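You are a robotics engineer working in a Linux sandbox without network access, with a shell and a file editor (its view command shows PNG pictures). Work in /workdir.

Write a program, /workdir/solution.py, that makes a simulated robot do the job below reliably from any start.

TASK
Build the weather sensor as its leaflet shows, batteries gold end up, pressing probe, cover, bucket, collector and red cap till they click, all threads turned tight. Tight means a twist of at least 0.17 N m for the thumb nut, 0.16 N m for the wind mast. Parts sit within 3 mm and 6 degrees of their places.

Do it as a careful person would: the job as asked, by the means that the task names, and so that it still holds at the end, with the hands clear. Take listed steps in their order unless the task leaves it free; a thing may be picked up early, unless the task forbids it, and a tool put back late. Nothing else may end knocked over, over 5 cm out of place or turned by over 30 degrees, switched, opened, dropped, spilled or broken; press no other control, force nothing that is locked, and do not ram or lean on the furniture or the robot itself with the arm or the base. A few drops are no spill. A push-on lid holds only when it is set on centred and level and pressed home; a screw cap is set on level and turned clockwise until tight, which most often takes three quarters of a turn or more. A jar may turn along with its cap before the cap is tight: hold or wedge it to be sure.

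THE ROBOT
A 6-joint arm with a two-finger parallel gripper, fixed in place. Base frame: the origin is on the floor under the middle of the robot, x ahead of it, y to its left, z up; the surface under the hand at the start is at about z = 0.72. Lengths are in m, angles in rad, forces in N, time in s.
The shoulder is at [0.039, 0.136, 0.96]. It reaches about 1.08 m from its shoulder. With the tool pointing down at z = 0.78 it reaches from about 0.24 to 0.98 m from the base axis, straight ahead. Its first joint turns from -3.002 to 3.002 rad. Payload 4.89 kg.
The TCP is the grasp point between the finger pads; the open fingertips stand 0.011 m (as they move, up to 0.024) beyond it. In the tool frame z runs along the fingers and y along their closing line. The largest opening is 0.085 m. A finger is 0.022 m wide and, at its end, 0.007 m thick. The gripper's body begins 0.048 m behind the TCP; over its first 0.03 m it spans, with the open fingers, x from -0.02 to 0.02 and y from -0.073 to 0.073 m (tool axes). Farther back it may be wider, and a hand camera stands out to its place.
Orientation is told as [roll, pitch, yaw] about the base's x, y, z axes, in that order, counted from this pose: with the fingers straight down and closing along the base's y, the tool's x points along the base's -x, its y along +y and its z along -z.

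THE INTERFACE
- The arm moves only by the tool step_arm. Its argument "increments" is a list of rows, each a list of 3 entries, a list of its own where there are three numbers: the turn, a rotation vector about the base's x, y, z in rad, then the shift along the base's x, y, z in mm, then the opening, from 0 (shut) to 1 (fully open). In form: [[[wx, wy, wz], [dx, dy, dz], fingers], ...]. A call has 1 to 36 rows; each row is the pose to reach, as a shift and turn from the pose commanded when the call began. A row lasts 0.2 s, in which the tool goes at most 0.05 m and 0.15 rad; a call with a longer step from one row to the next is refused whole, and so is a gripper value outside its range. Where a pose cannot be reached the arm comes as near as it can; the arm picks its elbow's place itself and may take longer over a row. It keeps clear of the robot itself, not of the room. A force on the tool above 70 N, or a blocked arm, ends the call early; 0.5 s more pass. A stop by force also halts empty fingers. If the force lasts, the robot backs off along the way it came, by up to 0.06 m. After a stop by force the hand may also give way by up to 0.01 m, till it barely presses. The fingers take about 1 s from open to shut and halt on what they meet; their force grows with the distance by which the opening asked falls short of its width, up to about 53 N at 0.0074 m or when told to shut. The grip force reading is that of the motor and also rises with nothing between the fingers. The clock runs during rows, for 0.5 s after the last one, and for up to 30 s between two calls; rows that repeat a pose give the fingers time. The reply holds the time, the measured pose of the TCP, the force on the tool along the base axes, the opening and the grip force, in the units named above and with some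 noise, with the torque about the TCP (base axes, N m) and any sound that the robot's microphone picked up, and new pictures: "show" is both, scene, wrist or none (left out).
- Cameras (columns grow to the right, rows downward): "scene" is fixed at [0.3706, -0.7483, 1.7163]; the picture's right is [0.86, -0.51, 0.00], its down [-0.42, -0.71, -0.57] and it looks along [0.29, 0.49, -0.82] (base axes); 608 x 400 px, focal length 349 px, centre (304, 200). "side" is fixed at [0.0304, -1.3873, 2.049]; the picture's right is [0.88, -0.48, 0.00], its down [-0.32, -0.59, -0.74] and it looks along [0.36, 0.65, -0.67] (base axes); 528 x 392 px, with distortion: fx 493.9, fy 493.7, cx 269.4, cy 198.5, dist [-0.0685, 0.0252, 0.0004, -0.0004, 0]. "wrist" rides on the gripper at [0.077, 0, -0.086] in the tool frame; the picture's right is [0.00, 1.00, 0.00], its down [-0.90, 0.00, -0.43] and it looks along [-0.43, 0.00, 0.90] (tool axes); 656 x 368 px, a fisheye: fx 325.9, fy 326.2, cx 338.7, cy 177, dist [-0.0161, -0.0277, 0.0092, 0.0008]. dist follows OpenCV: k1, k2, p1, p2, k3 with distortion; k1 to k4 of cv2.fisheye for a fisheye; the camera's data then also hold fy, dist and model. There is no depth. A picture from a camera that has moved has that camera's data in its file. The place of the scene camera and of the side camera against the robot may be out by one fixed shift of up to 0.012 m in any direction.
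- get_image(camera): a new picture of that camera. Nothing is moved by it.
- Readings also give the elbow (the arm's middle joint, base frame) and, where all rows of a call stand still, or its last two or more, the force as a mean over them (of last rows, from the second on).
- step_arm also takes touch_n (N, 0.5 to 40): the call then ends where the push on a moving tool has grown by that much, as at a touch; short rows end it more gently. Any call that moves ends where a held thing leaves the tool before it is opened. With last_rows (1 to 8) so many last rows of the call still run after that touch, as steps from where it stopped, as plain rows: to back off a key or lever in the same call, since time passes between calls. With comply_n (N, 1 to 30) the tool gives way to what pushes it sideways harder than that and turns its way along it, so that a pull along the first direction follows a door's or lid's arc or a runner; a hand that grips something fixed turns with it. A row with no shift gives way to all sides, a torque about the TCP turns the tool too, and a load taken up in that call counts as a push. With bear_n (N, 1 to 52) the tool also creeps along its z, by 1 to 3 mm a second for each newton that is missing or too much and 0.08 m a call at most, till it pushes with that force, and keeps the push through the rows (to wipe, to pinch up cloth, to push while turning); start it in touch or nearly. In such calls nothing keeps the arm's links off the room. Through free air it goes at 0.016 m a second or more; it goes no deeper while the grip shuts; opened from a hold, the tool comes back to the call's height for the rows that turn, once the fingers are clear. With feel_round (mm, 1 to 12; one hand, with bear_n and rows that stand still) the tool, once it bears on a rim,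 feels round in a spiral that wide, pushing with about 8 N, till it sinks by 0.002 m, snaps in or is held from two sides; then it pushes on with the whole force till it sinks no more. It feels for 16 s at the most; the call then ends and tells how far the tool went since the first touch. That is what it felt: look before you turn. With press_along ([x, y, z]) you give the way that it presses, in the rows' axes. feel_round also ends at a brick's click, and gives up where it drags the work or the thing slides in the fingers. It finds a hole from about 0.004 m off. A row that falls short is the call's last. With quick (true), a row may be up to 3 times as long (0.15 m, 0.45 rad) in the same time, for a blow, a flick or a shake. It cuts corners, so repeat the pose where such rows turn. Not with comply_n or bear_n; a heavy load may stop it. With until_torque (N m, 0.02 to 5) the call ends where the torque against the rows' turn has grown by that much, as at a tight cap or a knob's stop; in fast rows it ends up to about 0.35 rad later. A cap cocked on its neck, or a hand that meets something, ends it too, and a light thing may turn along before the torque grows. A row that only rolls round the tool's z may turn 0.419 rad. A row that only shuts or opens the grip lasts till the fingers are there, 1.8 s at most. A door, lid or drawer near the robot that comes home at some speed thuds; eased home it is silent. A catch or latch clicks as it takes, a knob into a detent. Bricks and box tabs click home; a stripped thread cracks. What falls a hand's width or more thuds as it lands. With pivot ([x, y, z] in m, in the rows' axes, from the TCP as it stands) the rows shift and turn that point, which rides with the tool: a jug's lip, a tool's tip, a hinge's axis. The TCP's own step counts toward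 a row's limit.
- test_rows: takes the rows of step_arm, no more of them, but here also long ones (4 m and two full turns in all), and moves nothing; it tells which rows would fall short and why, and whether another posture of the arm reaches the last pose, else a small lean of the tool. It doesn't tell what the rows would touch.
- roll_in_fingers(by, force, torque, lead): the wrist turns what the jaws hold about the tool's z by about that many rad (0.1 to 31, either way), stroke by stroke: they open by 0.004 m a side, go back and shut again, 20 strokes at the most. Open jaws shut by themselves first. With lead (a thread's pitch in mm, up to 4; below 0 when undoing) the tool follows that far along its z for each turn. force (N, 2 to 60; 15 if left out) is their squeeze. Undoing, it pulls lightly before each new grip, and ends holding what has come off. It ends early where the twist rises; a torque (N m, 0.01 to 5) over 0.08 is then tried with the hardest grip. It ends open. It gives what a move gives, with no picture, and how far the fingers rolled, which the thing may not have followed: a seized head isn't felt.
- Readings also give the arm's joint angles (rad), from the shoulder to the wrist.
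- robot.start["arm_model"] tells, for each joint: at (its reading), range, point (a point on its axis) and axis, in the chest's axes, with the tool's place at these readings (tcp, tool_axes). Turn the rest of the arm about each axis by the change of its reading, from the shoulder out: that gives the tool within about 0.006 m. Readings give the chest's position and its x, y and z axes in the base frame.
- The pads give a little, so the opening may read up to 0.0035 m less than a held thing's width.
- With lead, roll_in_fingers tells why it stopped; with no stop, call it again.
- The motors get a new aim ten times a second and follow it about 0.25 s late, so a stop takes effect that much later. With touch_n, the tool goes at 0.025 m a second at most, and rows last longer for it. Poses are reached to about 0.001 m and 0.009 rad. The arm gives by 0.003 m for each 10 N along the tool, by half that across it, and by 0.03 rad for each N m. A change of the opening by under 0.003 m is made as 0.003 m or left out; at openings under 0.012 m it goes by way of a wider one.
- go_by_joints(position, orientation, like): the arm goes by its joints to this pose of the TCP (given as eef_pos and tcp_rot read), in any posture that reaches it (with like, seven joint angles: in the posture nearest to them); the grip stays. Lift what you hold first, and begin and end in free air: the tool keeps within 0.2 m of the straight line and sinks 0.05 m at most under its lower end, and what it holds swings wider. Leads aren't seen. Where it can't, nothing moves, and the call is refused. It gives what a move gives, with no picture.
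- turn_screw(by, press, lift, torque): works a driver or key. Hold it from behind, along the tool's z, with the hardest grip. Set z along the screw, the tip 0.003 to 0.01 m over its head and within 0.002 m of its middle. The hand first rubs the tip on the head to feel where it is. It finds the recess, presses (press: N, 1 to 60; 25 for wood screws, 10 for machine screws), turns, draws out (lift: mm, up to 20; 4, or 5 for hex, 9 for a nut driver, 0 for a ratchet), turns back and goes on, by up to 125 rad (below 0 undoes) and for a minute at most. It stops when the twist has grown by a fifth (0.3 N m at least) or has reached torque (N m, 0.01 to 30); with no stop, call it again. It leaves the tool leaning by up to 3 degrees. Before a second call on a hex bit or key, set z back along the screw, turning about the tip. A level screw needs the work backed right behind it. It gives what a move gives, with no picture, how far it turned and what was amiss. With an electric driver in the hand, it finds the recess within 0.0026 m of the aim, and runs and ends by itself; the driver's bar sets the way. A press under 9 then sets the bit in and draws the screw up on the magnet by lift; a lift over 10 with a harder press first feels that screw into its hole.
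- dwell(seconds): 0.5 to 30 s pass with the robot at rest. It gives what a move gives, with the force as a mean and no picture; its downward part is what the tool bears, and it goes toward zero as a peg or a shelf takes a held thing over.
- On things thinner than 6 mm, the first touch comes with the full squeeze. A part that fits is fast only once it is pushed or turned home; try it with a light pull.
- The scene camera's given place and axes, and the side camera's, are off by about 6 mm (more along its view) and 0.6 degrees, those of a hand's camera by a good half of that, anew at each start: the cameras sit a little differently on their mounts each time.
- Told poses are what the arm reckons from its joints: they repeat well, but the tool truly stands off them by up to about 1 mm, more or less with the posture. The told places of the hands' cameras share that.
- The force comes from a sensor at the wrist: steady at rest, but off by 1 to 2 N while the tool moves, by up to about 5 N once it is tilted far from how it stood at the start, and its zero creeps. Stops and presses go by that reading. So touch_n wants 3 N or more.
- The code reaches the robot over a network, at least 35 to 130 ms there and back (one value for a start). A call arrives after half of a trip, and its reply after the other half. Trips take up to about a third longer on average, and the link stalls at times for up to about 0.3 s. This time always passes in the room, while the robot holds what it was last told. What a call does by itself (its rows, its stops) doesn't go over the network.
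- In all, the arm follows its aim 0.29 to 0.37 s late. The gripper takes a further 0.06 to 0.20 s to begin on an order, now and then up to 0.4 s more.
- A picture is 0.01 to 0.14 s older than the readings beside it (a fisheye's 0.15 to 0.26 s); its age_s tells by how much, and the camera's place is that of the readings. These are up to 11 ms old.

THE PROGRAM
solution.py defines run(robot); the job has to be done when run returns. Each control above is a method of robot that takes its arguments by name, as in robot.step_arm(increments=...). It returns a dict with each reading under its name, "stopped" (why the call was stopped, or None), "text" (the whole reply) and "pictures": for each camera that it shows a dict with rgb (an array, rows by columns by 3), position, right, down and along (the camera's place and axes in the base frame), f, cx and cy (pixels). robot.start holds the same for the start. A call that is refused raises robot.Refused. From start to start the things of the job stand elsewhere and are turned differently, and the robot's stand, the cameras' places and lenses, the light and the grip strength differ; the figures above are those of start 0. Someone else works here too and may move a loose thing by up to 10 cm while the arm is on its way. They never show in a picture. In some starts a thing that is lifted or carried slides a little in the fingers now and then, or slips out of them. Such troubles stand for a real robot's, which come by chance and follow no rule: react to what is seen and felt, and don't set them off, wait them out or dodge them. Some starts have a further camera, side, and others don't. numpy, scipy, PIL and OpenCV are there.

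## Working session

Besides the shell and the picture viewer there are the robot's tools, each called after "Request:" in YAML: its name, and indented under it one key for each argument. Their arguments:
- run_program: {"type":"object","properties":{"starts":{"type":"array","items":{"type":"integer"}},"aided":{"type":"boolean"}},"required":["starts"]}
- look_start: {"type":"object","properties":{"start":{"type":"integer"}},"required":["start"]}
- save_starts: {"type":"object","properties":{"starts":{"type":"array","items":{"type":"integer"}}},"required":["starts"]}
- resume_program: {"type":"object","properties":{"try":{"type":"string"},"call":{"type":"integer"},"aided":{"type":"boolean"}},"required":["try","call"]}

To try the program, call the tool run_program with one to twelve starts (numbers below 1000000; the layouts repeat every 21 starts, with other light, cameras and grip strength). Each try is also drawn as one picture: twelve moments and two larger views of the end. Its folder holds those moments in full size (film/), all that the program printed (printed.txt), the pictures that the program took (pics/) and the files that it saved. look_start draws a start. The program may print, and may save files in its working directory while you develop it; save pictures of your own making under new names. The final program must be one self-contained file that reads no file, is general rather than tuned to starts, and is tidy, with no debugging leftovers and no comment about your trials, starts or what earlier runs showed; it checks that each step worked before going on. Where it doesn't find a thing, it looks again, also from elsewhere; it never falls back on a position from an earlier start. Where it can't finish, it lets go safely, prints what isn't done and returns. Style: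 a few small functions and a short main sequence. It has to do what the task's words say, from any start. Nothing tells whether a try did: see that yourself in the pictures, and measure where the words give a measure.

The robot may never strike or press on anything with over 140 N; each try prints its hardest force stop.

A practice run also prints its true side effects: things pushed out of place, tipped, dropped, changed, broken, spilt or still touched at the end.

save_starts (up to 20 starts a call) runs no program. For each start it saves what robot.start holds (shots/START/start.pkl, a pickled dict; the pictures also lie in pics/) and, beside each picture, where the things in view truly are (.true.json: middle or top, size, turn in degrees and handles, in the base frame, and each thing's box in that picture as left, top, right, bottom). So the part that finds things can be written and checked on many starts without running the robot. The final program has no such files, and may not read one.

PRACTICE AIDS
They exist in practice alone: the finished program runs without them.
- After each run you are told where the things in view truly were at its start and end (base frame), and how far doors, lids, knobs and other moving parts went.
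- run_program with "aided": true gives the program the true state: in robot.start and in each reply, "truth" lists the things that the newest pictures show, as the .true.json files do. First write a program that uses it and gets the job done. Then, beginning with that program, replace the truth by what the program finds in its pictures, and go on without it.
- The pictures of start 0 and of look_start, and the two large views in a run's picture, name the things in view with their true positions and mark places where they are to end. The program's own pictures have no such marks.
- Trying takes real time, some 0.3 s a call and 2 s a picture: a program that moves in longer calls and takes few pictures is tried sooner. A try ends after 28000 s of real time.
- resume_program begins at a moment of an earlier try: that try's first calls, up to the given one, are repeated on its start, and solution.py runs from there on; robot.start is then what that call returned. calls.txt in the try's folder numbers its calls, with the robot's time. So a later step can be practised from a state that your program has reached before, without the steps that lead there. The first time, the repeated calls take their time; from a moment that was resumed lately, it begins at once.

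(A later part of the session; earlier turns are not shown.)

Request:
run_program:
  starts: [43,44,46,47,49,50,55,61]
  aided: true

```text
start 43: the program ran to its end; ended at 1933 s after 727 calls; force stops 0; side effects: none; picture: runs/023_start43/film.png
truly, at the start (base frame, m): sensor bracket middle [0.675, -0.392, 0.791], turned -135.0 degrees; shield plate middle [0.649, -0.171, 0.728], turned -138.0 degrees; shield plate middle [1.029, -0.122, 0.728], turned 152.0 degrees; shield plate middle [0.94, 0.006, 0.728], turned -153.0 degrees; shield plate middle [0.794, -0.122, 0.728], turned 21.0 degrees; shield plate middle [0.873, -0.216, 0.728], turned 131.0 degrees; solar roof middle [0.964, -0.19, 0.727], turned -51.0 degrees; green battery middle [0.554, -0.286, 0.745], turned 164.0 degrees; green battery middle [0.743, -0.512, 0.745], turned -19.0 degrees; green battery middle [0.651, -0.684, 0.745], turned 161.0 degrees; wind vane middle [0.271, -0.658, 0.733], turned -90.0 degrees; cup rotor middle [0.342, -0.531, 0.742], turned -136.0 degrees; leaf guard middle [0.544, -0.758, 0.733], turned 131.0 degrees; temperature probe middle [0.669, -0.263, 0.728], turned -51.0 degrees; thumb nut middle [0.943, -0.315, 0.728], turned 140.0 degrees; thumb nut middle [0.67, -0.525, 0.728], turned -93.0 degrees
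truly, at the end (base frame, m): sensor bracket middle [0.675, -0.393, 0.791], turned -135.0 degrees; shield plate middle [0.649, -0.171, 0.728], turned -138.0 degrees; shield plate middle [1.029, -0.122, 0.728], turned 152.0 degrees; shield plate middle [0.94, 0.006, 0.728], turned -153.0 degrees; shield plate middle [0.794, -0.122, 0.728], turned 21.0 degrees; shield plate middle [0.873, -0.216, 0.728], turned 131.0 degrees; solar roof middle [0.964, -0.19, 0.727], turned -51.0 degrees; green battery middle [0.554, -0.286, 0.745], turned 164.0 degrees; green battery middle [0.721, -0.546, 0.727], turned -176.0 degrees; green battery middle [0.651, -0.684, 0.745], turned 161.0 degrees; wind vane middle [0.644, -0.423, 0.903], turned -135.0 degrees; cup rotor middle [0.641, -0.429, 0.939], turned -132.0 degrees; leaf guard middle [0.581, -0.488, 0.84], turned 129.0 degrees; temperature probe middle [0.669, -0.263, 0.728], turned -51.0 degrees; thumb nut middle [0.943, -0.315, 0.728], turned 140.0 degrees; thumb nut middle [0.668, -0.535, 0.73], turned -64.0 degrees
built 20/20

start 44: the program ran to its end; ended at 1433 s after 571 calls; force stops 0; side effects: none; picture: runs/023_start44/film.png
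truly, at the start (base frame, m): sensor bracket middle [0.655, -0.2, 0.791], turned -90.0 degrees; shield plate middle [0.533, -0.062, 0.728], turned -84.0 degrees; shield plate middle [0.487, 0.062, 0.728], turned 78.0 degrees; shield plate middle [0.486, 0.173, 0.728], turned -175.0 degrees; shield plate middle [0.732, 0.23, 0.728], turned 171.0 degrees; shield plate middle [0.62, 0.224, 0.728], turned 89.0 degrees; solar roof middle [0.675, 0.051, 0.727], turned 1.0 degrees; green battery middle [0.448, -0.32, 0.745], turned -44.0 degrees; green battery middle [0.477, -0.442, 0.745], turned -16.0 degrees; green battery middle [0.45, -0.205, 0.745], turned 179.0 degrees; wind vane middle [0.465, -0.629, 0.733], turned -96.0 degrees; cup rotor middle [0.574, -0.5, 0.742], turned -81.0 degrees; leaf guard middle [0.604, -0.652, 0.733], turned -135.0 degrees; temperature probe middle [0.575, 0.042, 0.728], turned 125.0 degrees; thumb nut middle [0.488, -0.221, 0.728], turned -92.0 degrees; thumb nut middle [0.785, -0.107, 0.728], turned 21.0 degrees
truly, at the end (base frame, m): sensor bracket middle [0.655, -0.2, 0.791], turned -90.0 degrees; shield plate middle [0.533, -0.062, 0.728], turned -84.0 degrees; shield plate middle [0.487, 0.062, 0.728], turned 78.0 degrees; shield plate middle [0.486, 0.173, 0.728], turned -175.0 degrees; shield plate middle [0.732, 0.23, 0.728], turned 171.0 degrees; shield plate middle [0.62, 0.224, 0.728], turned 89.0 degrees; solar roof middle [0.675, 0.051, 0.727], turned 1.0 degrees; green battery middle [0.448, -0.32, 0.745], turned -44.0 degrees; green battery middle [0.477, -0.442, 0.745], turned -16.0 degrees; green battery middle [0.45, -0.205, 0.745], turned 179.0 degrees; wind vane middle [0.465, -0.629, 0.733], turned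 -96.0 degrees; cup rotor middle [0.574, -0.5, 0.742], turned -81.0 degrees; leaf guard middle [0.655, -0.334, 0.84], turned -120.0 degrees; temperature probe middle [0.575, 0.042, 0.728], turned 125.0 degrees; thumb nut middle [0.488, -0.221, 0.728], turned -92.0 degrees; thumb nut middle [0.785, -0.107, 0.728], turned 21.0 degrees
built 20/20; mast

start 46: the program ran to its end; ended at 1231 s after 481 calls; force stops 0; side effects: none; picture: runs/023_start46/film.png
truly, at the start (base frame, m): sensor bracket middle [0.723, -0.07, 0.791], turned -90.0 degrees; shield plate middle [0.569, 0.129, 0.728], turned 161.0 degrees; shield plate middle [0.617, 0.363, 0.728], turned 93.0 degrees; shield plate middle [0.52, 0.385, 0.728], turned -15.0 degrees; shield plate middle [0.732, 0.439, 0.728], turned 50.0 degrees; shield plate middle [0.638, 0.252, 0.728], turned 167.0 degrees; solar roof middle [0.755, 0.257, 0.727], turned 91.0 degrees; green battery middle [0.827, 0.209, 0.745], turned -129.0 degrees; green battery middle [0.828, -0.188, 0.745], turned 124.0 degrees; green battery middle [0.588, -0.545, 0.745], turned -105.0 degrees; wind vane middle [0.525, -0.485, 0.733], turned -92.0 degrees; cup rotor middle [0.624, -0.379, 0.742], turned -106.0 degrees; leaf guard middle [0.792, -0.504, 0.733], turned 127.0 degrees; temperature probe middle [0.591, 0.053, 0.728], turned 41.0 degrees; thumb nut middle [0.833, -0.081, 0.728], turned -94.0 degrees; thumb nut middle [0.613, -0.258, 0.728], turned 37.0 degrees
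truly, at the end (base frame, m): sensor bracket middle [0.723, -0.07, 0.791], turned -90.0 degrees; shield plate middle [0.569, 0.129, 0.728], turned 161.0 degrees; shield plate middle [0.628, 0.423, 0.728], turned 94.0 degrees; shield plate middle [0.52, 0.385, 0.728], turned -15.0 degrees; shield plate middle [0.732, 0.439, 0.728], turned 50.0 degrees; shield plate middle [0.642, 0.249, 0.728], turned 164.0 degrees; solar roof middle [0.778, 0.255, 0.727], turned 95.0 degrees; green battery middle [0.827, 0.209, 0.745], turned -129.0 degrees; green battery middle [0.828, -0.188, 0.745], turned 124.0 degrees; green battery middle [0.588, -0.545, 0.745], turned -105.0 degrees; wind vane middle [0.723, -0.114, 0.903], turned -90.0 degrees; cup rotor middle [0.725, -0.119, 0.939], turned -86.0 degrees; leaf guard middle [0.724, -0.205, 0.84], turned 142.0 degrees; temperature probe middle [0.591, 0.053, 0.728], turned 41.0 degrees; thumb nut middle [0.833, -0.081, 0.728], turned -94.0 degrees; thumb nut middle [0.613, -0.258, 0.728], turned 37.0 degrees
built 20/20

start 47: the program ran to its end; ended at 1721 s after 653 calls; force stops 0; side effects: none; picture: runs/023_start47/film.png
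truly, at the start (base frame, m): sensor bracket middle [0.522, -0.387, 0.791], turned -137.0 degrees; shield plate middle [0.521, -0.204, 0.728], turned 26.0 degrees; shield plate middle [0.578, -0.074, 0.728], turned -140.0 degrees; shield plate middle [0.67, 0.023, 0.728], turned 30.0 degrees; shield plate middle [0.906, -0.054, 0.728], turned 138.0 degrees; shield plate middle [0.756, -0.03, 0.728], turned -123.0 degrees; solar roof middle [0.846, -0.222, 0.727], turned 109.0 degrees; green battery middle [0.326, -0.46, 0.745], turned -136.0 degrees; green battery middle [0.323, -0.365, 0.745], turned -65.0 degrees; green battery middle [0.451, -0.596, 0.745], turned 5.0 degrees; wind vane middle [0.104, -0.629, 0.733], turned -66.0 degrees; cup rotor middle [0.204, -0.552, 0.742], turned -124.0 degrees; leaf guard middle [0.277, -0.672, 0.733], turned 127.0 degrees; temperature probe middle [0.656, -0.193, 0.728], turned 111.0 degrees; thumb nut middle [0.722, -0.139, 0.728], turned -52.0 degrees; thumb nut middle [0.678, -0.109, 0.728], turned 104.0 degrees
truly, at the end (base frame, m): sensor bracket middle [0.522, -0.387, 0.791], turned -137.0 degrees; shield plate middle [0.521, -0.204, 0.728], turned 26.0 degrees; shield plate middle [0.578, -0.074, 0.728], turned -140.0 degrees; shield plate middle [0.67, 0.023, 0.728], turned 30.0 degrees; shield plate middle [0.906, -0.054, 0.728], turned 138.0 degrees; shield plate middle [0.756, -0.03, 0.728], turned -123.0 degrees; solar roof middle [0.834, -0.177, 0.727], turned 116.0 degrees; green battery middle [0.326, -0.46, 0.745], turned -136.0 degrees; green battery middle [0.323, -0.365, 0.745], turned -65.0 degrees; green battery middle [0.451, -0.596, 0.745], turned 5.0 degrees; wind vane middle [0.104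, -0.629, 0.733], turned -66.0 degrees; cup rotor middle [0.204, -0.552, 0.742], turned -124.0 degrees; leaf guard middle [0.424, -0.479, 0.84], turned 149.0 degrees; temperature probe middle [0.656, -0.193, 0.728], turned 111.0 degrees; thumb nut middle [0.722, -0.139, 0.728], turned -52.0 degrees; thumb nut middle [0.678, -0.109, 0.728], turned 104.0 degrees
built 20/20; mast

start 49: the program ran to its end; ended at 3585 s after 1272 calls; force stops 0; side effects: ws tip on the floor; picture: runs/023_start49/film.png
truly, at the start (base frame, m): sensor bracket middle [0.742, -0.329, 0.791], turned -135.0 degrees; shield plate middle [0.936, -0.287, 0.728], turned -142.0 degrees; shield plate middle [0.729, -0.094, 0.728], turned -131.0 degrees; shield plate middle [0.953, 0.16, 0.728], turned 59.0 degrees; shield plate middle [0.834, -0.025, 0.728], turned -121.0 degrees; shield plate middle [1.096, 0.038, 0.728], turned 8.0 degrees; solar roof middle [0.948, -0.123, 0.727], turned 37.0 degrees; green battery middle [0.498, -0.263, 0.745], turned -162.0 degrees; green battery middle [0.541, -0.388, 0.745], turned 37.0 degrees; green battery middle [0.456, -0.615, 0.745], turned 91.0 degrees; wind vane middle [0.381, -0.415, 0.733], turned -142.0 degrees; cup rotor middle [0.522, -0.522, 0.742], turned 151.0 degrees; leaf guard middle [0.346, -0.611, 0.733], turned 43.0 degrees; temperature probe middle [0.641, -0.144, 0.728], turned 25.0 degrees; thumb nut middle [1.021, -0.011, 0.728], turned 101.0 degrees; thumb nut middle [0.692, -0.178, 0.728], turned -177.0 degrees
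truly, at the end (base frame, m): sensor bracket middle [0.742, -0.329, 0.791], turned -135.0 degrees; shield plate middle [0.936, -0.287, 0.728], turned -142.0 degrees; shield plate middle [0.753, -0.075, 0.728], turned -131.0 degrees; shield plate middle [0.953, 0.16, 0.728], turned 59.0 degrees; shield plate middle [0.834, -0.025, 0.728], turned -121.0 degrees; shield plate middle [1.096, 0.038, 0.728], turned 8.0 degrees; solar roof middle [0.948, -0.123, 0.727], turned 37.0 degrees; green battery middle [0.498, -0.263, 0.745], turned -160.0 degrees; green battery middle [0.541, -0.388, 0.745], turned 37.0 degrees; green battery middle [0.456, -0.615, 0.745], turned 91.0 degrees; wind vane middle [0.712, -0.36, 0.903], turned -135.0 degrees; cup rotor middle [0.709, -0.365, 0.939], turned -131.0 degrees; leaf guard middle [0.673, -0.496, 0.734], turned 179.0 degrees; temperature probe middle [0.624, -0.119, 0.728], turned -72.0 degrees; thumb nut middle [1.021, -0.011, 0.728], turned 101.0 degrees; thumb nut middle [0.692, -0.179, 0.728], turned -177.0 degrees
built 20/20; guard; cap

start 50: the program ran to its end; ended at 2932 s after 1035 calls; force stops 0; side effects: none; picture: runs/023_start50/film.png
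truly, at the start (base frame, m): sensor bracket middle [0.534, 0.251, 0.791], turned -45.0 degrees; shield plate middle [0.332, 0.242, 0.728], turned -57.0 degrees; shield plate middle [0.154, 0.311, 0.728], turned -13.0 degrees; shield plate middle [0.081, 0.434, 0.728], turned 0.0 degrees; shield plate middle [0.403, 0.623, 0.728], turned -165.0 degrees; shield plate middle [0.208, 0.518, 0.728], turned -169.0 degrees; solar roof middle [0.284, 0.421, 0.727], turned 102.0 degrees; green battery middle [0.643, 0.277, 0.745], turned -69.0 degrees; green battery middle [0.706, 0.312, 0.745], turned 72.0 degrees; green battery middle [0.606, 0.312, 0.745], turned -125.0 degrees; wind vane middle [0.766, -0.177, 0.733], turned -120.0 degrees; cup rotor middle [0.69, -0.042, 0.742], turned -50.0 degrees; leaf guard middle [0.943, -0.02, 0.733], turned -98.0 degrees; temperature probe middle [0.405, 0.095, 0.728], turned 117.0 degrees; thumb nut middle [0.555, 0.427, 0.728], turned 135.0 degrees; thumb nut middle [0.43, 0.178, 0.728], turned 162.0 degrees
truly, at the end (base frame, m): sensor bracket middle [0.534, 0.251, 0.791], turned -45.0 degrees; shield plate middle [0.332, 0.242, 0.728], turned -57.0 degrees; shield plate middle [0.154, 0.311, 0.728], turned -13.0 degrees; shield plate middle [0.081, 0.434, 0.728], turned 0.0 degrees; shield plate middle [0.403, 0.623, 0.728], turned -165.0 degrees; shield plate middle [0.208, 0.518, 0.728], turned -169.0 degrees; solar roof middle [0.284, 0.421, 0.727], turned 102.0 degrees; green battery middle [0.643, 0.327, 0.727], turned 155.0 degrees; green battery middle [0.563, 0.472, 0.727], turned 139.0 degrees; green battery middle [0.606, 0.312, 0.745], turned -125.0 degrees; wind vane middle [0.743, 0.186, 0.73], turned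 -50.0 degrees; cup rotor middle [0.69, -0.042, 0.742], turned -50.0 degrees; leaf guard middle [0.628, 0.156, 0.84], turned -20.0 degrees; temperature probe middle [0.405, 0.095, 0.728], turned 117.0 degrees; thumb nut middle [0.555, 0.427, 0.728], turned 135.0 degrees; thumb nut middle [0.43, 0.178, 0.728], turned 162.0 degrees
built 20/20; vane

start 55: the program ran to its end; ended at 2188 s after 816 calls; force stops 0; side effects: none; picture: runs/023_start55/film.png
truly, at the start (base frame, m): sensor bracket middle [0.705, -0.05, 0.791], turned -90.0 degrees; shield plate middle [0.51, 0.108, 0.728], turned -95.0 degrees; shield plate middle [0.488, 0.284, 0.728], turned 126.0 degrees; shield plate middle [0.597, 0.216, 0.728], turned -93.0 degrees; shield plate middle [0.846, 0.315, 0.728], turned -148.0 degrees; shield plate middle [0.612, 0.377, 0.728], turned -77.0 degrees; solar roof middle [0.705, 0.232, 0.727], turned -87.0 degrees; green battery middle [0.871, -0.063, 0.745], turned 22.0 degrees; green battery middle [0.809, -0.368, 0.745], turned -8.0 degrees; green battery middle [0.566, 0.009, 0.745], turned 94.0 degrees; wind vane middle [0.488, -0.408, 0.733], turned -77.0 degrees; cup rotor middle [0.901, -0.413, 0.742], turned -86.0 degrees; leaf guard middle [0.731, -0.552, 0.733], turned -115.0 degrees; temperature probe middle [0.566, -0.368, 0.728], turned 45.0 degrees; thumb nut middle [0.748, 0.386, 0.728], turned 164.0 degrees; thumb nut middle [0.61, 0.033, 0.728], turned -152.0 degrees
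truly, at the end (base frame, m): sensor bracket middle [0.705, -0.05, 0.791], turned -90.0 degrees; shield plate middle [0.51, 0.108, 0.728], turned -95.0 degrees; shield plate middle [0.488, 0.284, 0.728], turned 126.0 degrees; shield plate middle [0.597, 0.216, 0.728], turned -93.0 degrees; shield plate middle [0.846, 0.315, 0.728], turned -148.0 degrees; shield plate middle [0.612, 0.377, 0.728], turned -77.0 degrees; solar roof middle [0.705, 0.232, 0.727], turned -87.0 degrees; green battery middle [0.871, -0.063, 0.745], turned 22.0 degrees; green battery middle [0.809, -0.368, 0.745], turned -8.0 degrees; green battery middle [0.566, 0.009, 0.745], turned 94.0 degrees; wind vane middle [0.622, -0.135, 0.731], turned -94.0 degrees; cup rotor middle [0.901, -0.413, 0.742], turned -86.0 degrees; leaf guard middle [0.705, -0.185, 0.84], turned -89.0 degrees; temperature probe middle [0.566, -0.368, 0.728], turned 45.0 degrees; thumb nut middle [0.748, 0.386, 0.728], turned 164.0 degrees; thumb nut middle [0.61, 0.033, 0.728], turned -152.0 degrees
built 20/20; vane

start 61: the program ran to its end; ended at 2910 s after 935 calls; force stops 0; side effects: none; picture: runs/023_start61/film.png
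truly, at the start (base frame, m): sensor bracket middle [0.534, 0.251, 0.791], turned -45.0 degrees; shield plate middle [0.377, 0.208, 0.728], turned -24.0 degrees; shield plate middle [0.198, 0.357, 0.728], turned -29.0 degrees; shield plate middle [0.059, 0.421, 0.728], turned -89.0 degrees; shield plate middle [0.281, 0.646, 0.728], turned -167.0 degrees; shield plate middle [0.335, 0.497, 0.728], turned 48.0 degrees; solar roof middle [0.569, 0.364, 0.727], turned -49.0 degrees; green battery middle [0.714, 0.254, 0.745], turned 78.0 degrees; green battery middle [0.685, 0.08, 0.745], turned -150.0 degrees; green battery middle [0.852, -0.042, 0.745], turned 123.0 degrees; wind vane middle [0.677, -0.155, 0.733], turned -38.0 degrees; cup rotor middle [0.69, -0.033, 0.742], turned -46.0 degrees; leaf guard middle [0.951, -0.01, 0.733], turned -35.0 degrees; temperature probe middle [0.425, 0.108, 0.728], turned 103.0 degrees; thumb nut middle [0.161, 0.563, 0.728], turned -97.0 degrees; thumb nut middle [0.441, 0.5, 0.728], turned -20.0 degrees
truly, at the end (base frame, m): sensor bracket middle [0.534, 0.251, 0.791], turned -45.0 degrees; shield plate middle [0.377, 0.208, 0.728], turned -24.0 degrees; shield plate middle [0.198, 0.356, 0.728], turned -29.0 degrees; shield plate middle [0.059, 0.421, 0.728], turned -89.0 degrees; shield plate middle [0.281, 0.646, 0.728], turned -167.0 degrees; shield plate middle [0.335, 0.497, 0.728], turned 48.0 degrees; solar roof middle [0.569, 0.364, 0.727], turned -49.0 degrees; green battery middle [0.714, 0.254, 0.745], turned 78.0 degrees; green battery middle [0.685, 0.08, 0.745], turned -150.0 degrees; green battery middle [0.852, -0.042, 0.745], turned 123.0 degrees; wind vane middle [0.556, 0.11, 0.731], turned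 -62.0 degrees; cup rotor middle [0.69, -0.033, 0.742], turned -46.0 degrees; leaf guard middle [0.951, -0.01, 0.733], turned -35.0 degrees; temperature probe middle [0.425, 0.108, 0.728], turned 103.0 degrees; thumb nut middle [0.161, 0.563, 0.728], turned -97.0 degrees; thumb nut middle [0.441, 0.5, 0.728], turned -20.0 degrees
built 20/20; collector; vane
```

```bash
cd /workdir; ls; ls dev; ls -d */ | head -50; cat dev/fl.sh; wc -l src/*
```

```text
build.sh
cam.py
dev
old
pics
runs
shots
solution.py
src
src_021
start0
survey.py
v
arm1.py
b1.py
b2.py
base.py
c1.py
cal0.pkl
crop.py
d1.py
d2.py
d3.py
d4.py
dimfit.py
dims.py
drop.py
drop2.py
dry.py
e2.py
e3.py
e4.py
ed.py
f1.py
f2.py
fake.py
fl.sh
h1.py
hand.py
hs.py
i1.py
i2.py
lib.py
log.pkl
m1.py
m10.py
m4.py
m5.py
m6.py
m7.py
m8.py
m9.py
p1.py
p2.py
p3.py
p4.py
p5.py
p6.py
r1.py
r2.py
s1.py
shape.py
showlog.py
spy.py
st.py
state.py
sv.py
t1.py
t2.py
tr.sh
two.sh
viz.py
w0.py
w1.py
z1.py
z2.py
z3.py
z4.py
dev/
old/
pics/
runs/
shots/
src/
src_021/
start0/
v/
#!/bin/bash
# fl.sh RUN kind n : trace from the drop of a kind on
awk "/DROP $2/{p=1} p{print} /FAILED $2/{exit}" /workdir/runs/$1/trace.txt | grep -v -e 'line_up<insert  ' -e 'measure_held' -e verify -e 'release<' -e 'let_go<' -e low_route | grep -v -P "matches (?!$2)" | sed -e 's/the tool went since the first touch/went/; s/stopped in row [0-9]*: //; s/ Tz=[-0-9.]*//' | cut -c1-170 | head -${3:-30}
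  181 src/a_geometry.py
  138 src/b_shapes.py
  114 src/c_arm.py
  154 src/d_camera.py
  256 src/e_find.py
  381 src/f_plan.py
  135 src/g_look.py
  132 src/h_handle.py
  267 src/i_build.py
 1758 total
```

```bash
cd /workdir; cat src/b_shapes.py src/e_find.py
```

```text
# ---------------------------------------------------------------- shapes (mm, upright, foot at 0)

def oval(a, b, z, at=(0, 0), power=2.0, corners=40):
    angle = np.arange(corners) * 2 * np.pi / corners
    c, s = np.cos(angle), np.sin(angle)
    return np.c_[at[0] + a * np.sign(c) * abs(c) ** (2 / power),
                 at[1] + b * np.sign(s) * abs(s) ** (2 / power), np.full(corners, z)]


def lathe(*profile, at=(0, 0), corners=32):
    """Corners of a round solid through (radius, height) pairs."""
    return np.vstack([oval(r, r, z, at, corners=corners) for r, z in profile])


def hole(radius, z, at=(0, 0), colour='hole'):
    """The mouth of a hole in a top face."""
    return Piece(colour, lathe((radius, z), (radius, z + 0.05), at=at, corners=24))


def both(value):
    return -value, value


def box(xs, ys, zs):
    return np.array(list(product(xs, ys, zs)), float)


def slab(x, y, zs, rounding):
    """Corners of a box with rounded edges."""
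    core = box(both(x - rounding), both(y - rounding), (zs[0] + rounding, zs[1] - rounding))
    outward = np.sign(core - core.mean(0))[:, None] * unit(box((0, 1), (0, 1), (0, 1))[1:])
    return (core[:, None] + rounding * outward).reshape(-1, 3)


def dish(top):
    return Piece('white', oval(48, 28.1, 0, power=2.77), oval(48, 28.1, 6.7, power=2.77),
                 oval(43.7, 23.8, top, power=2.77))


def wall_sector(number):
    rings = lathe((41, 0), (43.1, 0), (41, 85.3), (42.9, 85.3), corners=56).reshape(4, 56, 3)
    return Piece('white', *np.roll(rings, -4 * number, axis=1)[:, :5])


def rotor_arm(angle):
    cup = lathe(*[(14.8 * np.cos(a), 14.8 * np.sin(a)) for a in (0, .4, .8, 1.2, 1.5)], corners=16)
    cup = carry(shift(50, 2.7, 17.3) @ turn(90 * DEG * X), cup)
    return [Piece('black', carry(turn(angle * Z), corners))
            for corners in (box((0, 37), both(1.6), (15.7, 18.9)), cup)]


SHAPES = {
    'bracket': [Piece('grey', slab(195.1, 55.1, (1.7, 14.6), 3.8)),
                Piece('white', slab(190, 48, (6.6, 39.8), 4.2)),
                Piece('grey', lathe((11.9, 40), (11.9, 48), at=(-135, 0))),
                Piece('grey', box((-48, -22), both(32.9), (40, 65.4))),
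                *[hole(7.7, 65.4, (-35, y)) for y in (-21, 0, 21)],
                Piece('grey', lathe((39.2, 40), (39.2, 45), (36.8, 48.8), at=(134.8, 0))),
                hole(33, 48.8, (134.8, 0), 'mixed'),
                Piece('mixed', lathe((5, 40), (5, 57), at=(37, 0))),
                *[Piece('mixed', lathe((3, 40), (3, 142), at=(x, 0))) for x in (-169, -101)]],
    'probe': [Piece('yellow', lathe((6.6, 0), (7.9, 1.7), (7.9, 34.2))),
              Piece('bronze', lathe((6.6, 34.2), (6.6, 52.4), (4.8, 54.4)))],
    'plate': [dish(11.3), hole(13.2, 11.3), hole(13.2, -0.05),
              *[Piece('white', lathe((6.5, 11.3), (6.5, 14.8), at=(x, 0))) for x in both(34)],
              *[hole(3.6, z, (x, 0)) for x in both(34) for z in (14.8, -0.05)]],
    'roof': [dish(13.7), Piece('navy', box(both(17.8), both(14.8), (13.7, 13.8))),
             *[hole(3.6, z, (x, 0)) for x in both(34) for z in (13.7, -0.05)]],
    'nut': [Piece('black', lathe((8, 0), (12.3, 3.1), (12.3, 15.2))), hole(3.1, 15.2), hole(3.1, -0.05)],
    'battery': [Piece('green', lathe((6, 0), (7, 1.8), (7, 36.4))),
                Piece('gold', lathe((7.1, 36.4), (7.1, 47.9))), hole(7.1, 47.9, colour='grey')],
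    'cover': [Piece('grey', slab(36.7, 16.8, (0, 56.2), 2)), Piece('hole', box(both(34), both(14), (-0.05, 0)))],
    'bucket': [Piece('blue', box(both(26), both(11), (0, 8))), Piece('blue', box(both(1), both(11), (8, 26))),
               *[Piece('blue', box(both(26), ys, (8, 15.1)), box([0], ys, [27.1])) for ys in ((-11, -9), (9, 11))]],
    'collector': [Piece('white', lathe((42, 17.9), (42, 67.4))), hole(41, 67.4, colour='white'),
                  *map(wall_sector, range(14))],
    'guard': [Piece('black', lathe((38.8, 0), (38.8, 2.2))), Piece('black', lathe((7, 2.2), (7, 27)))],
    'mast': [Piece('grey', lathe((15, 0), (15, 21.8), (11, 28.5))),
             Piece('grey', lathe((11, 28.5), (11, 130))),
             Piece('mixed', lathe((5.5, 130), (5.5, 157))), Piece('mixed', lathe((3, 157), (3, 209)))],
    'vane': [Piece('black', lathe((10.9, 0), (10.9, 25.4))), hole(6.2, 25.4),
             Piece('black', box((-34.5, 42), both(2), (9, 15.8))),
             Piece('yellow', carry(shift(0, 0, 12.4) @ turn(90 * DEG * Y),
                                   lathe((6.6, -34.5), (6.6, -52.4), (0.5, -68.5)))),
             Piece('red', box([42], both(1.5), (9.4, 15.4)), box((56, 83.6), both(1.5), (0.7, 24.1)))],
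    'rotor': [Piece('black', lathe((10.6, 0), (10.6, 43.6))), hole(3.6, 43.6),
              *[piece for third in range(3) for piece in rotor_arm(120 * DEG * third)]],
    'cap': [Piece('red', lathe((8.8, 0), (8.8, 13), (3.9, 18.2)))],
    'block': [Piece('mixed', box(both(60), both(16.5), (0, 18))), *[hole(8, 18, (x, 0)) for x in (-43, 0, 43)]],
    'leaflet': [Piece('white', box(both(210), (0, 1), [0]), box(both(210), (150, 151), [285])),
                Piece('white', box(both(210), (3, 150), (0, 5)))],
    'table': [Piece('wood', box(both(2000), both(2000), (-50, 0)))],
    'stand': [Piece('black', box((-140, 165), (-225, 145), (0, 805))),
              Piece('black', lathe((45, 805), (45, 1600), at=(-95, -180), corners=12))],
}


# The turn in degrees after which a part looks the same again; round parts are tried every 15.
PERIODS = dict(plate=180, roof=180, cover=180, bucket=180, block=180, rotor=120, vane=360, bracket=360, leaflet=360)


def thing(kind, pose=np.eye(4)):
    return Body(kind, SHAPES[kind], pose)


def table_at(level):
    return thing('table', shift(0, 0, level))


def tip(width):
    """How far the fingertips stand beyond the TCP at an opening."""
    return np.interp(width / MM, [25, 40, 56, 70, 85], [24, 22.6, 19.7, 16.2, 11.1]) * MM


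@cache
def hand_shape(width):
    """The gripper in the tool frame at an opening in mm: fingers, links, body and camera."""
    def ys(side, inner, outer):
        return side * (width / 2 + inner), side * (width / 2 + outer)

    end = tip(width * MM) / MM
    return [*[Piece('hand', box(both(11), ys(side, 0, 7), [end]),
                    box(both(11), ys(side, 0, 14), (end - 16, end - 40))) for side in both(1)],
            *[Piece('hand', box(both(20), ys(side, 2, 31), (end - 58, end - 43)),
                    box(both(20), (side * 5, side * (63 + width / 8)), (-97, -70))) for side in both(1)],
            Piece('hand', box(both(20), both(38), (-80, -48))),
            Piece('hand', lathe((50, -300), (50, -200), (42, -110), (38, -78), corners=16)),
            Piece('hand', box((-62, 0), both(20), (-125, -78))),
            Piece('hand', box((64, 96), both(16), (-116, -88)), box([40], both(10), (-150, -120)))]


FINGERS, BEHIND_FINGERS, IN_SIGHT = slice(2), slice(2, None), slice(5)


def hand(tool, width, pieces=slice(None)):
    return Body('hand', hand_shape(round(width / MM))[pieces], tool)


# ---------------------------------------------------------------- finding things on the table

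ALIKE = dict(hole='black', bronze='mixed', gold='mixed')
HUES = [colour for colour in PALETTE if colour not in ALIKE]
HUE_OF = {colour: ALIKE.get(colour, colour) for colour in PALETTE}
SHADED = {('white', 'grey'): 0.7, ('grey', 'black'): 0.4, ('green', 'black'): 0.2, ('black', 'shade'): 0.7,
          ('mixed', 'grey'): 1.0, ('mixed', 'white'): 0.5, ('wood', 'shade'): 0.4, ('wood', 'mixed'): 0.3}
SURE, LIKELY = 0.95, 0.3
CELL, VOXEL, VICINITY = 3 * MM, 4 * MM, 0.13
GRID = np.stack(np.meshgrid(np.arange(-0.2, 1.35, CELL), np.arange(-1.1, 1.1, CELL)), -1)

# The ways that a part can lie besides upright, as turns in degrees about its x and y.
SIDE_REST, UPSIDE_DOWN = (0, 90), (180, 0)
RESTS = dict(probe=[SIDE_REST], plate=[UPSIDE_DOWN], roof=[UPSIDE_DOWN], nut=[SIDE_REST, UPSIDE_DOWN],
             battery=[SIDE_REST], cover=[(90, 0), SIDE_REST, UPSIDE_DOWN], bucket=[(90, 0)],
             collector=[SIDE_REST, UPSIDE_DOWN], guard=[UPSIDE_DOWN, (142, 0)], mast=[(0, 91.8)],
             vane=[(90, 0)], rotor=[UPSIDE_DOWN], cap=[SIDE_REST])
# Parts whose ends differ only by the shade at the edge of their second piece: the weights of the
# light at some pixels from that edge, and the weighted sum that tells the one end from the other.
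END_MARKS = dict(cover=({-4: -1, 2.5: 1}, 0.69), collector=({-9: 1, -2.5: -2, 4: 1}, 0.17))


def merit_of(match):
    return match[0]


def tones(rgb):
    """Red against green, green against blue, and brightness, all as logarithms."""
    return np.log(np.float32(rgb) + 8) @ np.float32([[1, 0, 1 / 3], [-1, 1, 1 / 3], [0, -1, 1 / 3]])


def hue_table(colours):
    """A row for each of the colours that marks its hue."""
    return np.array([HUE_OF.get(colour, colour) for colour in colours], str)[:, None] == HUES


def colour_shares(views):
    """How likely each pixel of each view shows each hue. The table's wood sets the white balance."""
    pictures = [tones(cv2.GaussianBlur(view.picture['rgb'], (3, 3), 0)) for view in views]
    samples = np.reshape([picture[::4, ::4] for picture in pictures], (-1, 3))
    samples = samples[samples[:, 2] > np.median(samples[:, 2]) - 0.6]
    warmth = samples[:, :2].sum(1)
    wood = np.median(samples[warmth > np.percentile(warmth, 88)], 0)
    for _ in range(3):
        wood = np.median(samples[length((samples - wood)[:, :2]) < 0.15], 0)
    hues = tones([PALETTE[hue] for hue in HUES]) - tones(PALETTE['wood'])
    shading = np.float32([[SHADED.get((hue, seen), hue == seen) for hue in HUES] for seen in HUES])
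    for picture in pictures:
        picture -= wood
        wooden = np.float32(length(picture[..., :2]) < 0.15)
        light, weight = (cv2.blur(layer, (91, 91)) for layer in (picture[..., 2] * wooden, wooden))
        picture[..., 2] -= light / (weight + 0.02)
        likely = (1 + (((picture[:, :, None] - hues) / np.float32([0.12, 0.15, 0.3])) ** 2).sum(-1) / 4) ** -4
        yield likely / likely.sum(-1, keepdims=True) @ shading


def clear_sight(view):
    """The pixels of a view that the hand leaves free."""
    height, width = view.contrast.shape[:2]
    pixels = np.stack(np.meshgrid(np.arange(width), np.arange(height)), -1)[2::4, 2::4]
    free = view.shows(pixels) & (view.pieces_at(pixels.reshape(-1, 2), [])[0] < 0).reshape(pixels.shape[:2])
    return cv2.resize(cv2.erode(np.float32(free), None), (width, height))


def laid(body, spot, level):
    """A body moved so that it rests on the table with its middle over a spot."""
    return body.at(shift(*spot - body.middle[:2], level - body.points[:, 2].min()) @ body.pose)


def attitudes(models, level):
    """Things in every way that they may lie around the base's axis, each with its rest and its heading."""
    for model in models:
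        for rest in [(0, 0), *RESTS.get(model.kind, [])]:
            period = PERIODS.get(model.kind, 1) if rest in ((0, 0), UPSIDE_DOWN) else 360
            for yaw in range(0, period, 5 if np.ptp(model.points, axis=0).max() > 0.15 else 15):
                body = model.at(turn(yaw * DEG * Z) @ turn(np.r_[rest, 0] * DEG))
                yield ((model.kind, rest), yaw), laid(body, np.zeros(2), level)


def templates(body):
    """The height at which a body is best told by its colours, and a filter for each patch of one hue."""
    low, high = body.core[:, 2]
    half = int(abs(body.points[:, :2]).max() / CELL) + 5
    drawing = np.zeros((2 * half + 1, 2 * half + 1), np.uint8)
    for piece, corners in zip(body.pieces, body.corners):
        hue = HUE_OF[piece.colour]
        if hue != 'mixed' and corners[:, 2].min() < (high + low) / 2 + 8 * MM and corners[:, 2].max() > low:
            hull = cv2.convexHull(np.int32(16 * (corners[:, :2] / CELL + half)))
            cv2.fillConvexPoly(drawing, hull, 1 + HUES.index(hue), shift=4)
    inside = np.uint8(drawing > 0)
    ring = cv2.dilate(inside, None, iterations=3) - cv2.dilate(inside, None)
    filters = []
    for hue in range(len(HUES)):
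        count, labels = cv2.connectedComponents(np.uint8(drawing == 1 + hue))
        filters += [(hue, patch / patch.sum() - 0.6 * ring / ring.sum())
                    for label in range(1, count) if (patch := labels == label).sum() > 0.19 * inside.sum()]
    return (low + high) / 2, filters


def varied(peaks, labels):
    """The numbers of the best attitudes: a few of each rest, and at most two of about the same heading."""
    chosen = []
    for number in np.argsort(-peaks)[:np.sum(peaks > 0.6 * peaks.max())]:
        rest, yaw = labels[number]
        turns = [abs((labels[i][1] - yaw + 180) % 360 - 180) for i in chosen if labels[i][0] == rest]
        if len(turns) < 6 and sum(degrees < 40 for degrees in turns) < 2:
            chosen.append(number)
    return chosen


def end_mark(views, body, others):
    """How clearly the shade shows that a part's ends are where they should be: 0 to 1, or 0.5 if unknown."""
    sums = []
    for view in views if body.kind in END_MARKS else ():
        weights, telling = END_MARKS[body.kind]
        _, pixels, normals = silhouette(view, body.corners[1])
        spots = np.int32([pixels + out * normals + 0.5 for out in weights])
        inner, outer = (view.pieces_at(ring, [body, *others])[0] for ring in spots[[0, -1]])
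        seen = (inner == 1) & (outer != 1) & (outer >= 0) & (outer < len(body.pieces)) & view.shows(spots).all(0)
        if seen.sum() > 25 and cv2.contourArea(np.float32(pixels)) > 1500:
            light = np.log(cv2.blur(view.contrast, (2, 2))[spots[:, seen, 1], spots[:, seen, 0], 0] + 1)
            sums.append(np.percentile(list(weights.values()) @ light, 75) / telling)
    return 1 - 0.5 ** max(*sums, 0) if sums else 0.5


class Survey:
    """Views of the table from several sides, laid over each other."""

    def __init__(self, views, level, edge=None):
        if not views:
            raise Trouble('the camera cannot get a view')
        self.views, self.level, self.layers = views, level, {}
        self.shares = [np.uint8(255 * np.dstack([shares, np.ones_like(shares[..., 0])]) * clear_sight(view)[..., None])
                       for view, shares in zip(views, colour_shares(views))]
        self.edge = self.table_edge() if edge is None else edge

    def layer(self, height):
        """For each hue, the share (of 255) of the views that show it at each spot of a level plane."""
        step = round((height - self.level) / (6 * MM))
        if step not in self.layers:
            points = np.dstack([GRID, np.full(GRID.shape[:2], self.level + step * 6 * MM)])
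            total = 0
            for view, shares in zip(self.views, self.shares):
                weight = np.float32(np.sum((points - view.pose[:3, 3]) ** 2, -1, keepdims=True) ** -2)
                total += weight * cv2.remap(shares, np.float32(view.pixels(points)), None, cv2.INTER_LINEAR)
            self.layers[step] = np.moveaxis(np.uint8(255 * total[..., :-1] / (total[..., -1:] + 255)), -1, 0).copy()
        return self.layers[step]

    def table_edge(self):
        wood = cv2.morphologyEx(np.uint8(self.layer(self.level)[0] > 150), cv2.MORPH_OPEN, np.ones((9, 9)))
        _, labels, stats, _ = cv2.connectedComponentsWithStats(wood)
        areas = stats[1:, cv2.CC_STAT_AREA]
        large = np.isin(labels, 1 + np.flatnonzero(areas > 0.15 * areas.max()))
        return cv2.convexHull(np.float32(GRID[large]))[:, 0]

    def best_views(self, body, others):
        """The views that show most of a body's outline."""
        near = sorted(self.views, key=lambda view: length(view.pose[:3, 3] - body.middle))[:12]
        near = [view for view in near if view.shows(view.pixels(body.points)).any()]
        return sorted(near, key=lambda view: -len(outline(view, body, others)[0]))[:5]

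    def agreement(self, body, others):
        """How much better the colours in the views are explained with a body than without it."""
        gain, count = 0, 20
        for view, shares in zip(self.views, self.shares):
            if view.shows(view.pixels(body.points)).any():
                pixels, weight = view.patch(body)
                number, colours, _ = view.pieces_at(pixels, [body, *others])
                _, without, _ = view.pieces_at(pixels, others)
                own = (number >= 0) & (number < len(body.pieces))
                seen = shares[pixels[own, 1], pixels[own, 0], :-1] / 255 * weight
                for sign, names in ((1, colours[own]), (-1, without[own])):
                    gain += sign * np.sum(seen * hue_table(names))
                count += own.sum() * weight
        return gain / count

    def matches(self, models, count, known, around=None):
        """The likeliest things like the models besides the known ones, as (merit, body), the best first."""
        labels, bodies = zip(*attitudes(models, self.level))
        free = 1 - cv2.dilate(covered([corners for body in known for corners in body.corners]), None, iterations=3)
        scores = np.empty((len(bodies), *free.shape), np.float16)
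        for score, (height, filters) in zip(scores, map(templates, bodies)):
            score[:] = np.min([cv2.filter2D(self.layer(height)[hue] * free / 255, -1, kernel)
                               for hue, kernel in filters], 0)
        best = scores.max(0) * cv2.erode(covered([self.edge]), None, iterations=3)
        if around is not None:
            best *= length(GRID - around[:2]) < VICINITY
        found, sure = [], []
        while len(sure) < count and len(found) < count + 5 and best.max() > 0.05:
            near = (length(GRID - GRID.reshape(-1, 2)[best.argmax()]) < 0.03) & (best > 0)
            peaks, spots = scores[:, near].max(1), GRID[near][scores[:, near].argmax(1)]
            leads = [laid(bodies[i], spots[i], self.level) for i in varied(peaks, labels)]
            found.append(max((self.verify(lead, known + sure) for lead in leads), key=merit_of))
            sure = [body for merit, body in found if merit > SURE]
            best *= 1 - cv2.dilate(covered([found[-1][1].points, leads[0].points]), None, iterations=3)
        return sorted(found, key=merit_of, reverse=True)

    def traces(self, colours, points, known):
        """How much better the views are explained if one of the colours is at each point: -1 to 1."""
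        total = 0
        for view, shares in zip(self.views, self.shares):
            shares = shares[1::3, 1::3, :-1] / 255
            pixels = np.argwhere(np.ones(shares.shape[:2]))[:, ::-1] * 3 + 1
            _, expected, depth = view.pieces_at(pixels, known)
            seen = shares.reshape(len(pixels), -1)
            gain = (seen * hue_table(colours).any(0)).max(1) - (seen * hue_table(expected)).sum(1)
            column, row = np.clip(np.int32(view.pixels(points) / 3), 0, np.array(shares.shape[1::-1]) - 1).T
            number = row * shares.shape[1] + column
            total += gain[number] * (depth[number] > length(points - view.pose[:3, 3]))
        return total / len(self.views)

    def propped(self, model, around, known):
        """The best match, as (merit, body), for a part that lies on or against others at any tilt, near a point."""
        random = np.random.default_rng(0)
        pieces = [piece for piece in model.pieces if piece.colour not in ALIKE and piece.colour != 'mixed']
        samples = np.array([piece.middle + random.uniform(0.5, 0.9) * (random.choice(piece.points) - piece.middle)
                            for piece in random.choice(pieces, 60, p=unit([p.volume ** 0.25 for p in pieces]) ** 2)])
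        space = np.moveaxis(np.mgrid[-32:33, -32:33, -2:56], 0, -1) * VOXEL + (*around[:2], self.level)
        traces = self.traces([piece.colour for piece in pieces], space.reshape(-1, 3), known).reshape(space.shape[:3])
        traces[:, :, :2] = -1
        middle, size = samples.mean(0), samples.std(0).mean()
        centres = np.argsort(-gaussian_filter(traces.clip(0) ** 3, size / VOXEL), axis=None)[:1000]
        leads = []
        for rotation in Rotation.random(1500, random):
            offsets = np.int32(np.rint(rotation.apply(samples - middle) / VOXEL)) @ traces.strides // traces.itemsize
            scores = traces.take(centres[:, None] + offsets, mode='clip').mean(1)
            centre = space.reshape(-1, 3)[centres[scores.argmax()]]
            leads.append((scores.max(), model.at(shift(centre) @ turn(rotation.as_rotvec()) @ shift(-middle))))
        for count in (30, 8, 4):
            leads = [self.settle(body, known, PROPPED) for _, body in sorted(leads, key=merit_of, reverse=True)[:count]]
        gaps = [clearance([body], [*known, table_at(self.level)]) for _, body in leads]
        return max(((merit - (apart < -5 * MM) - 0.3 * (apart > 5 * MM), body)
                    for (merit, body), apart in zip(leads, gaps)), key=merit_of)

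    def settle(self, body, known, play=ON_TABLE):
        """Fits a body to the views; returns its merit and the fitted body."""
        others = [other for other in known if clearance([body], [other], 0.15) < 0.15]
        body, share = fit(body, self.best_views(body, others), others, play, reaches=(7, 4, 2))
        return share + self.agreement(body, others), body

    def verify(self, body, known):
        """Settles a loose body. It has little merit where it overlaps others or is off the table."""
        merit, body = self.settle(body, known)
        overlaps = bool(known) and clearance([body], known) < -5 * MM
        off_table = depth_within(self.edge, body.middle[None, :2])[0] < 0
        return merit - overlaps - off_table - 0.1 * (body.pose[2, 2] < -0.9), body


def covered(groups):
    """The spots of the grid that lie under the convex hull of any group of corners."""
    mask = np.zeros(GRID.shape[:2], np.float32)
    for corners in groups:
        cv2.fillConvexPoly(mask, cv2.convexHull(np.int32(np.rint((corners[:, :2] - GRID[0, 0]) / CELL))), 1)
    return mask
```

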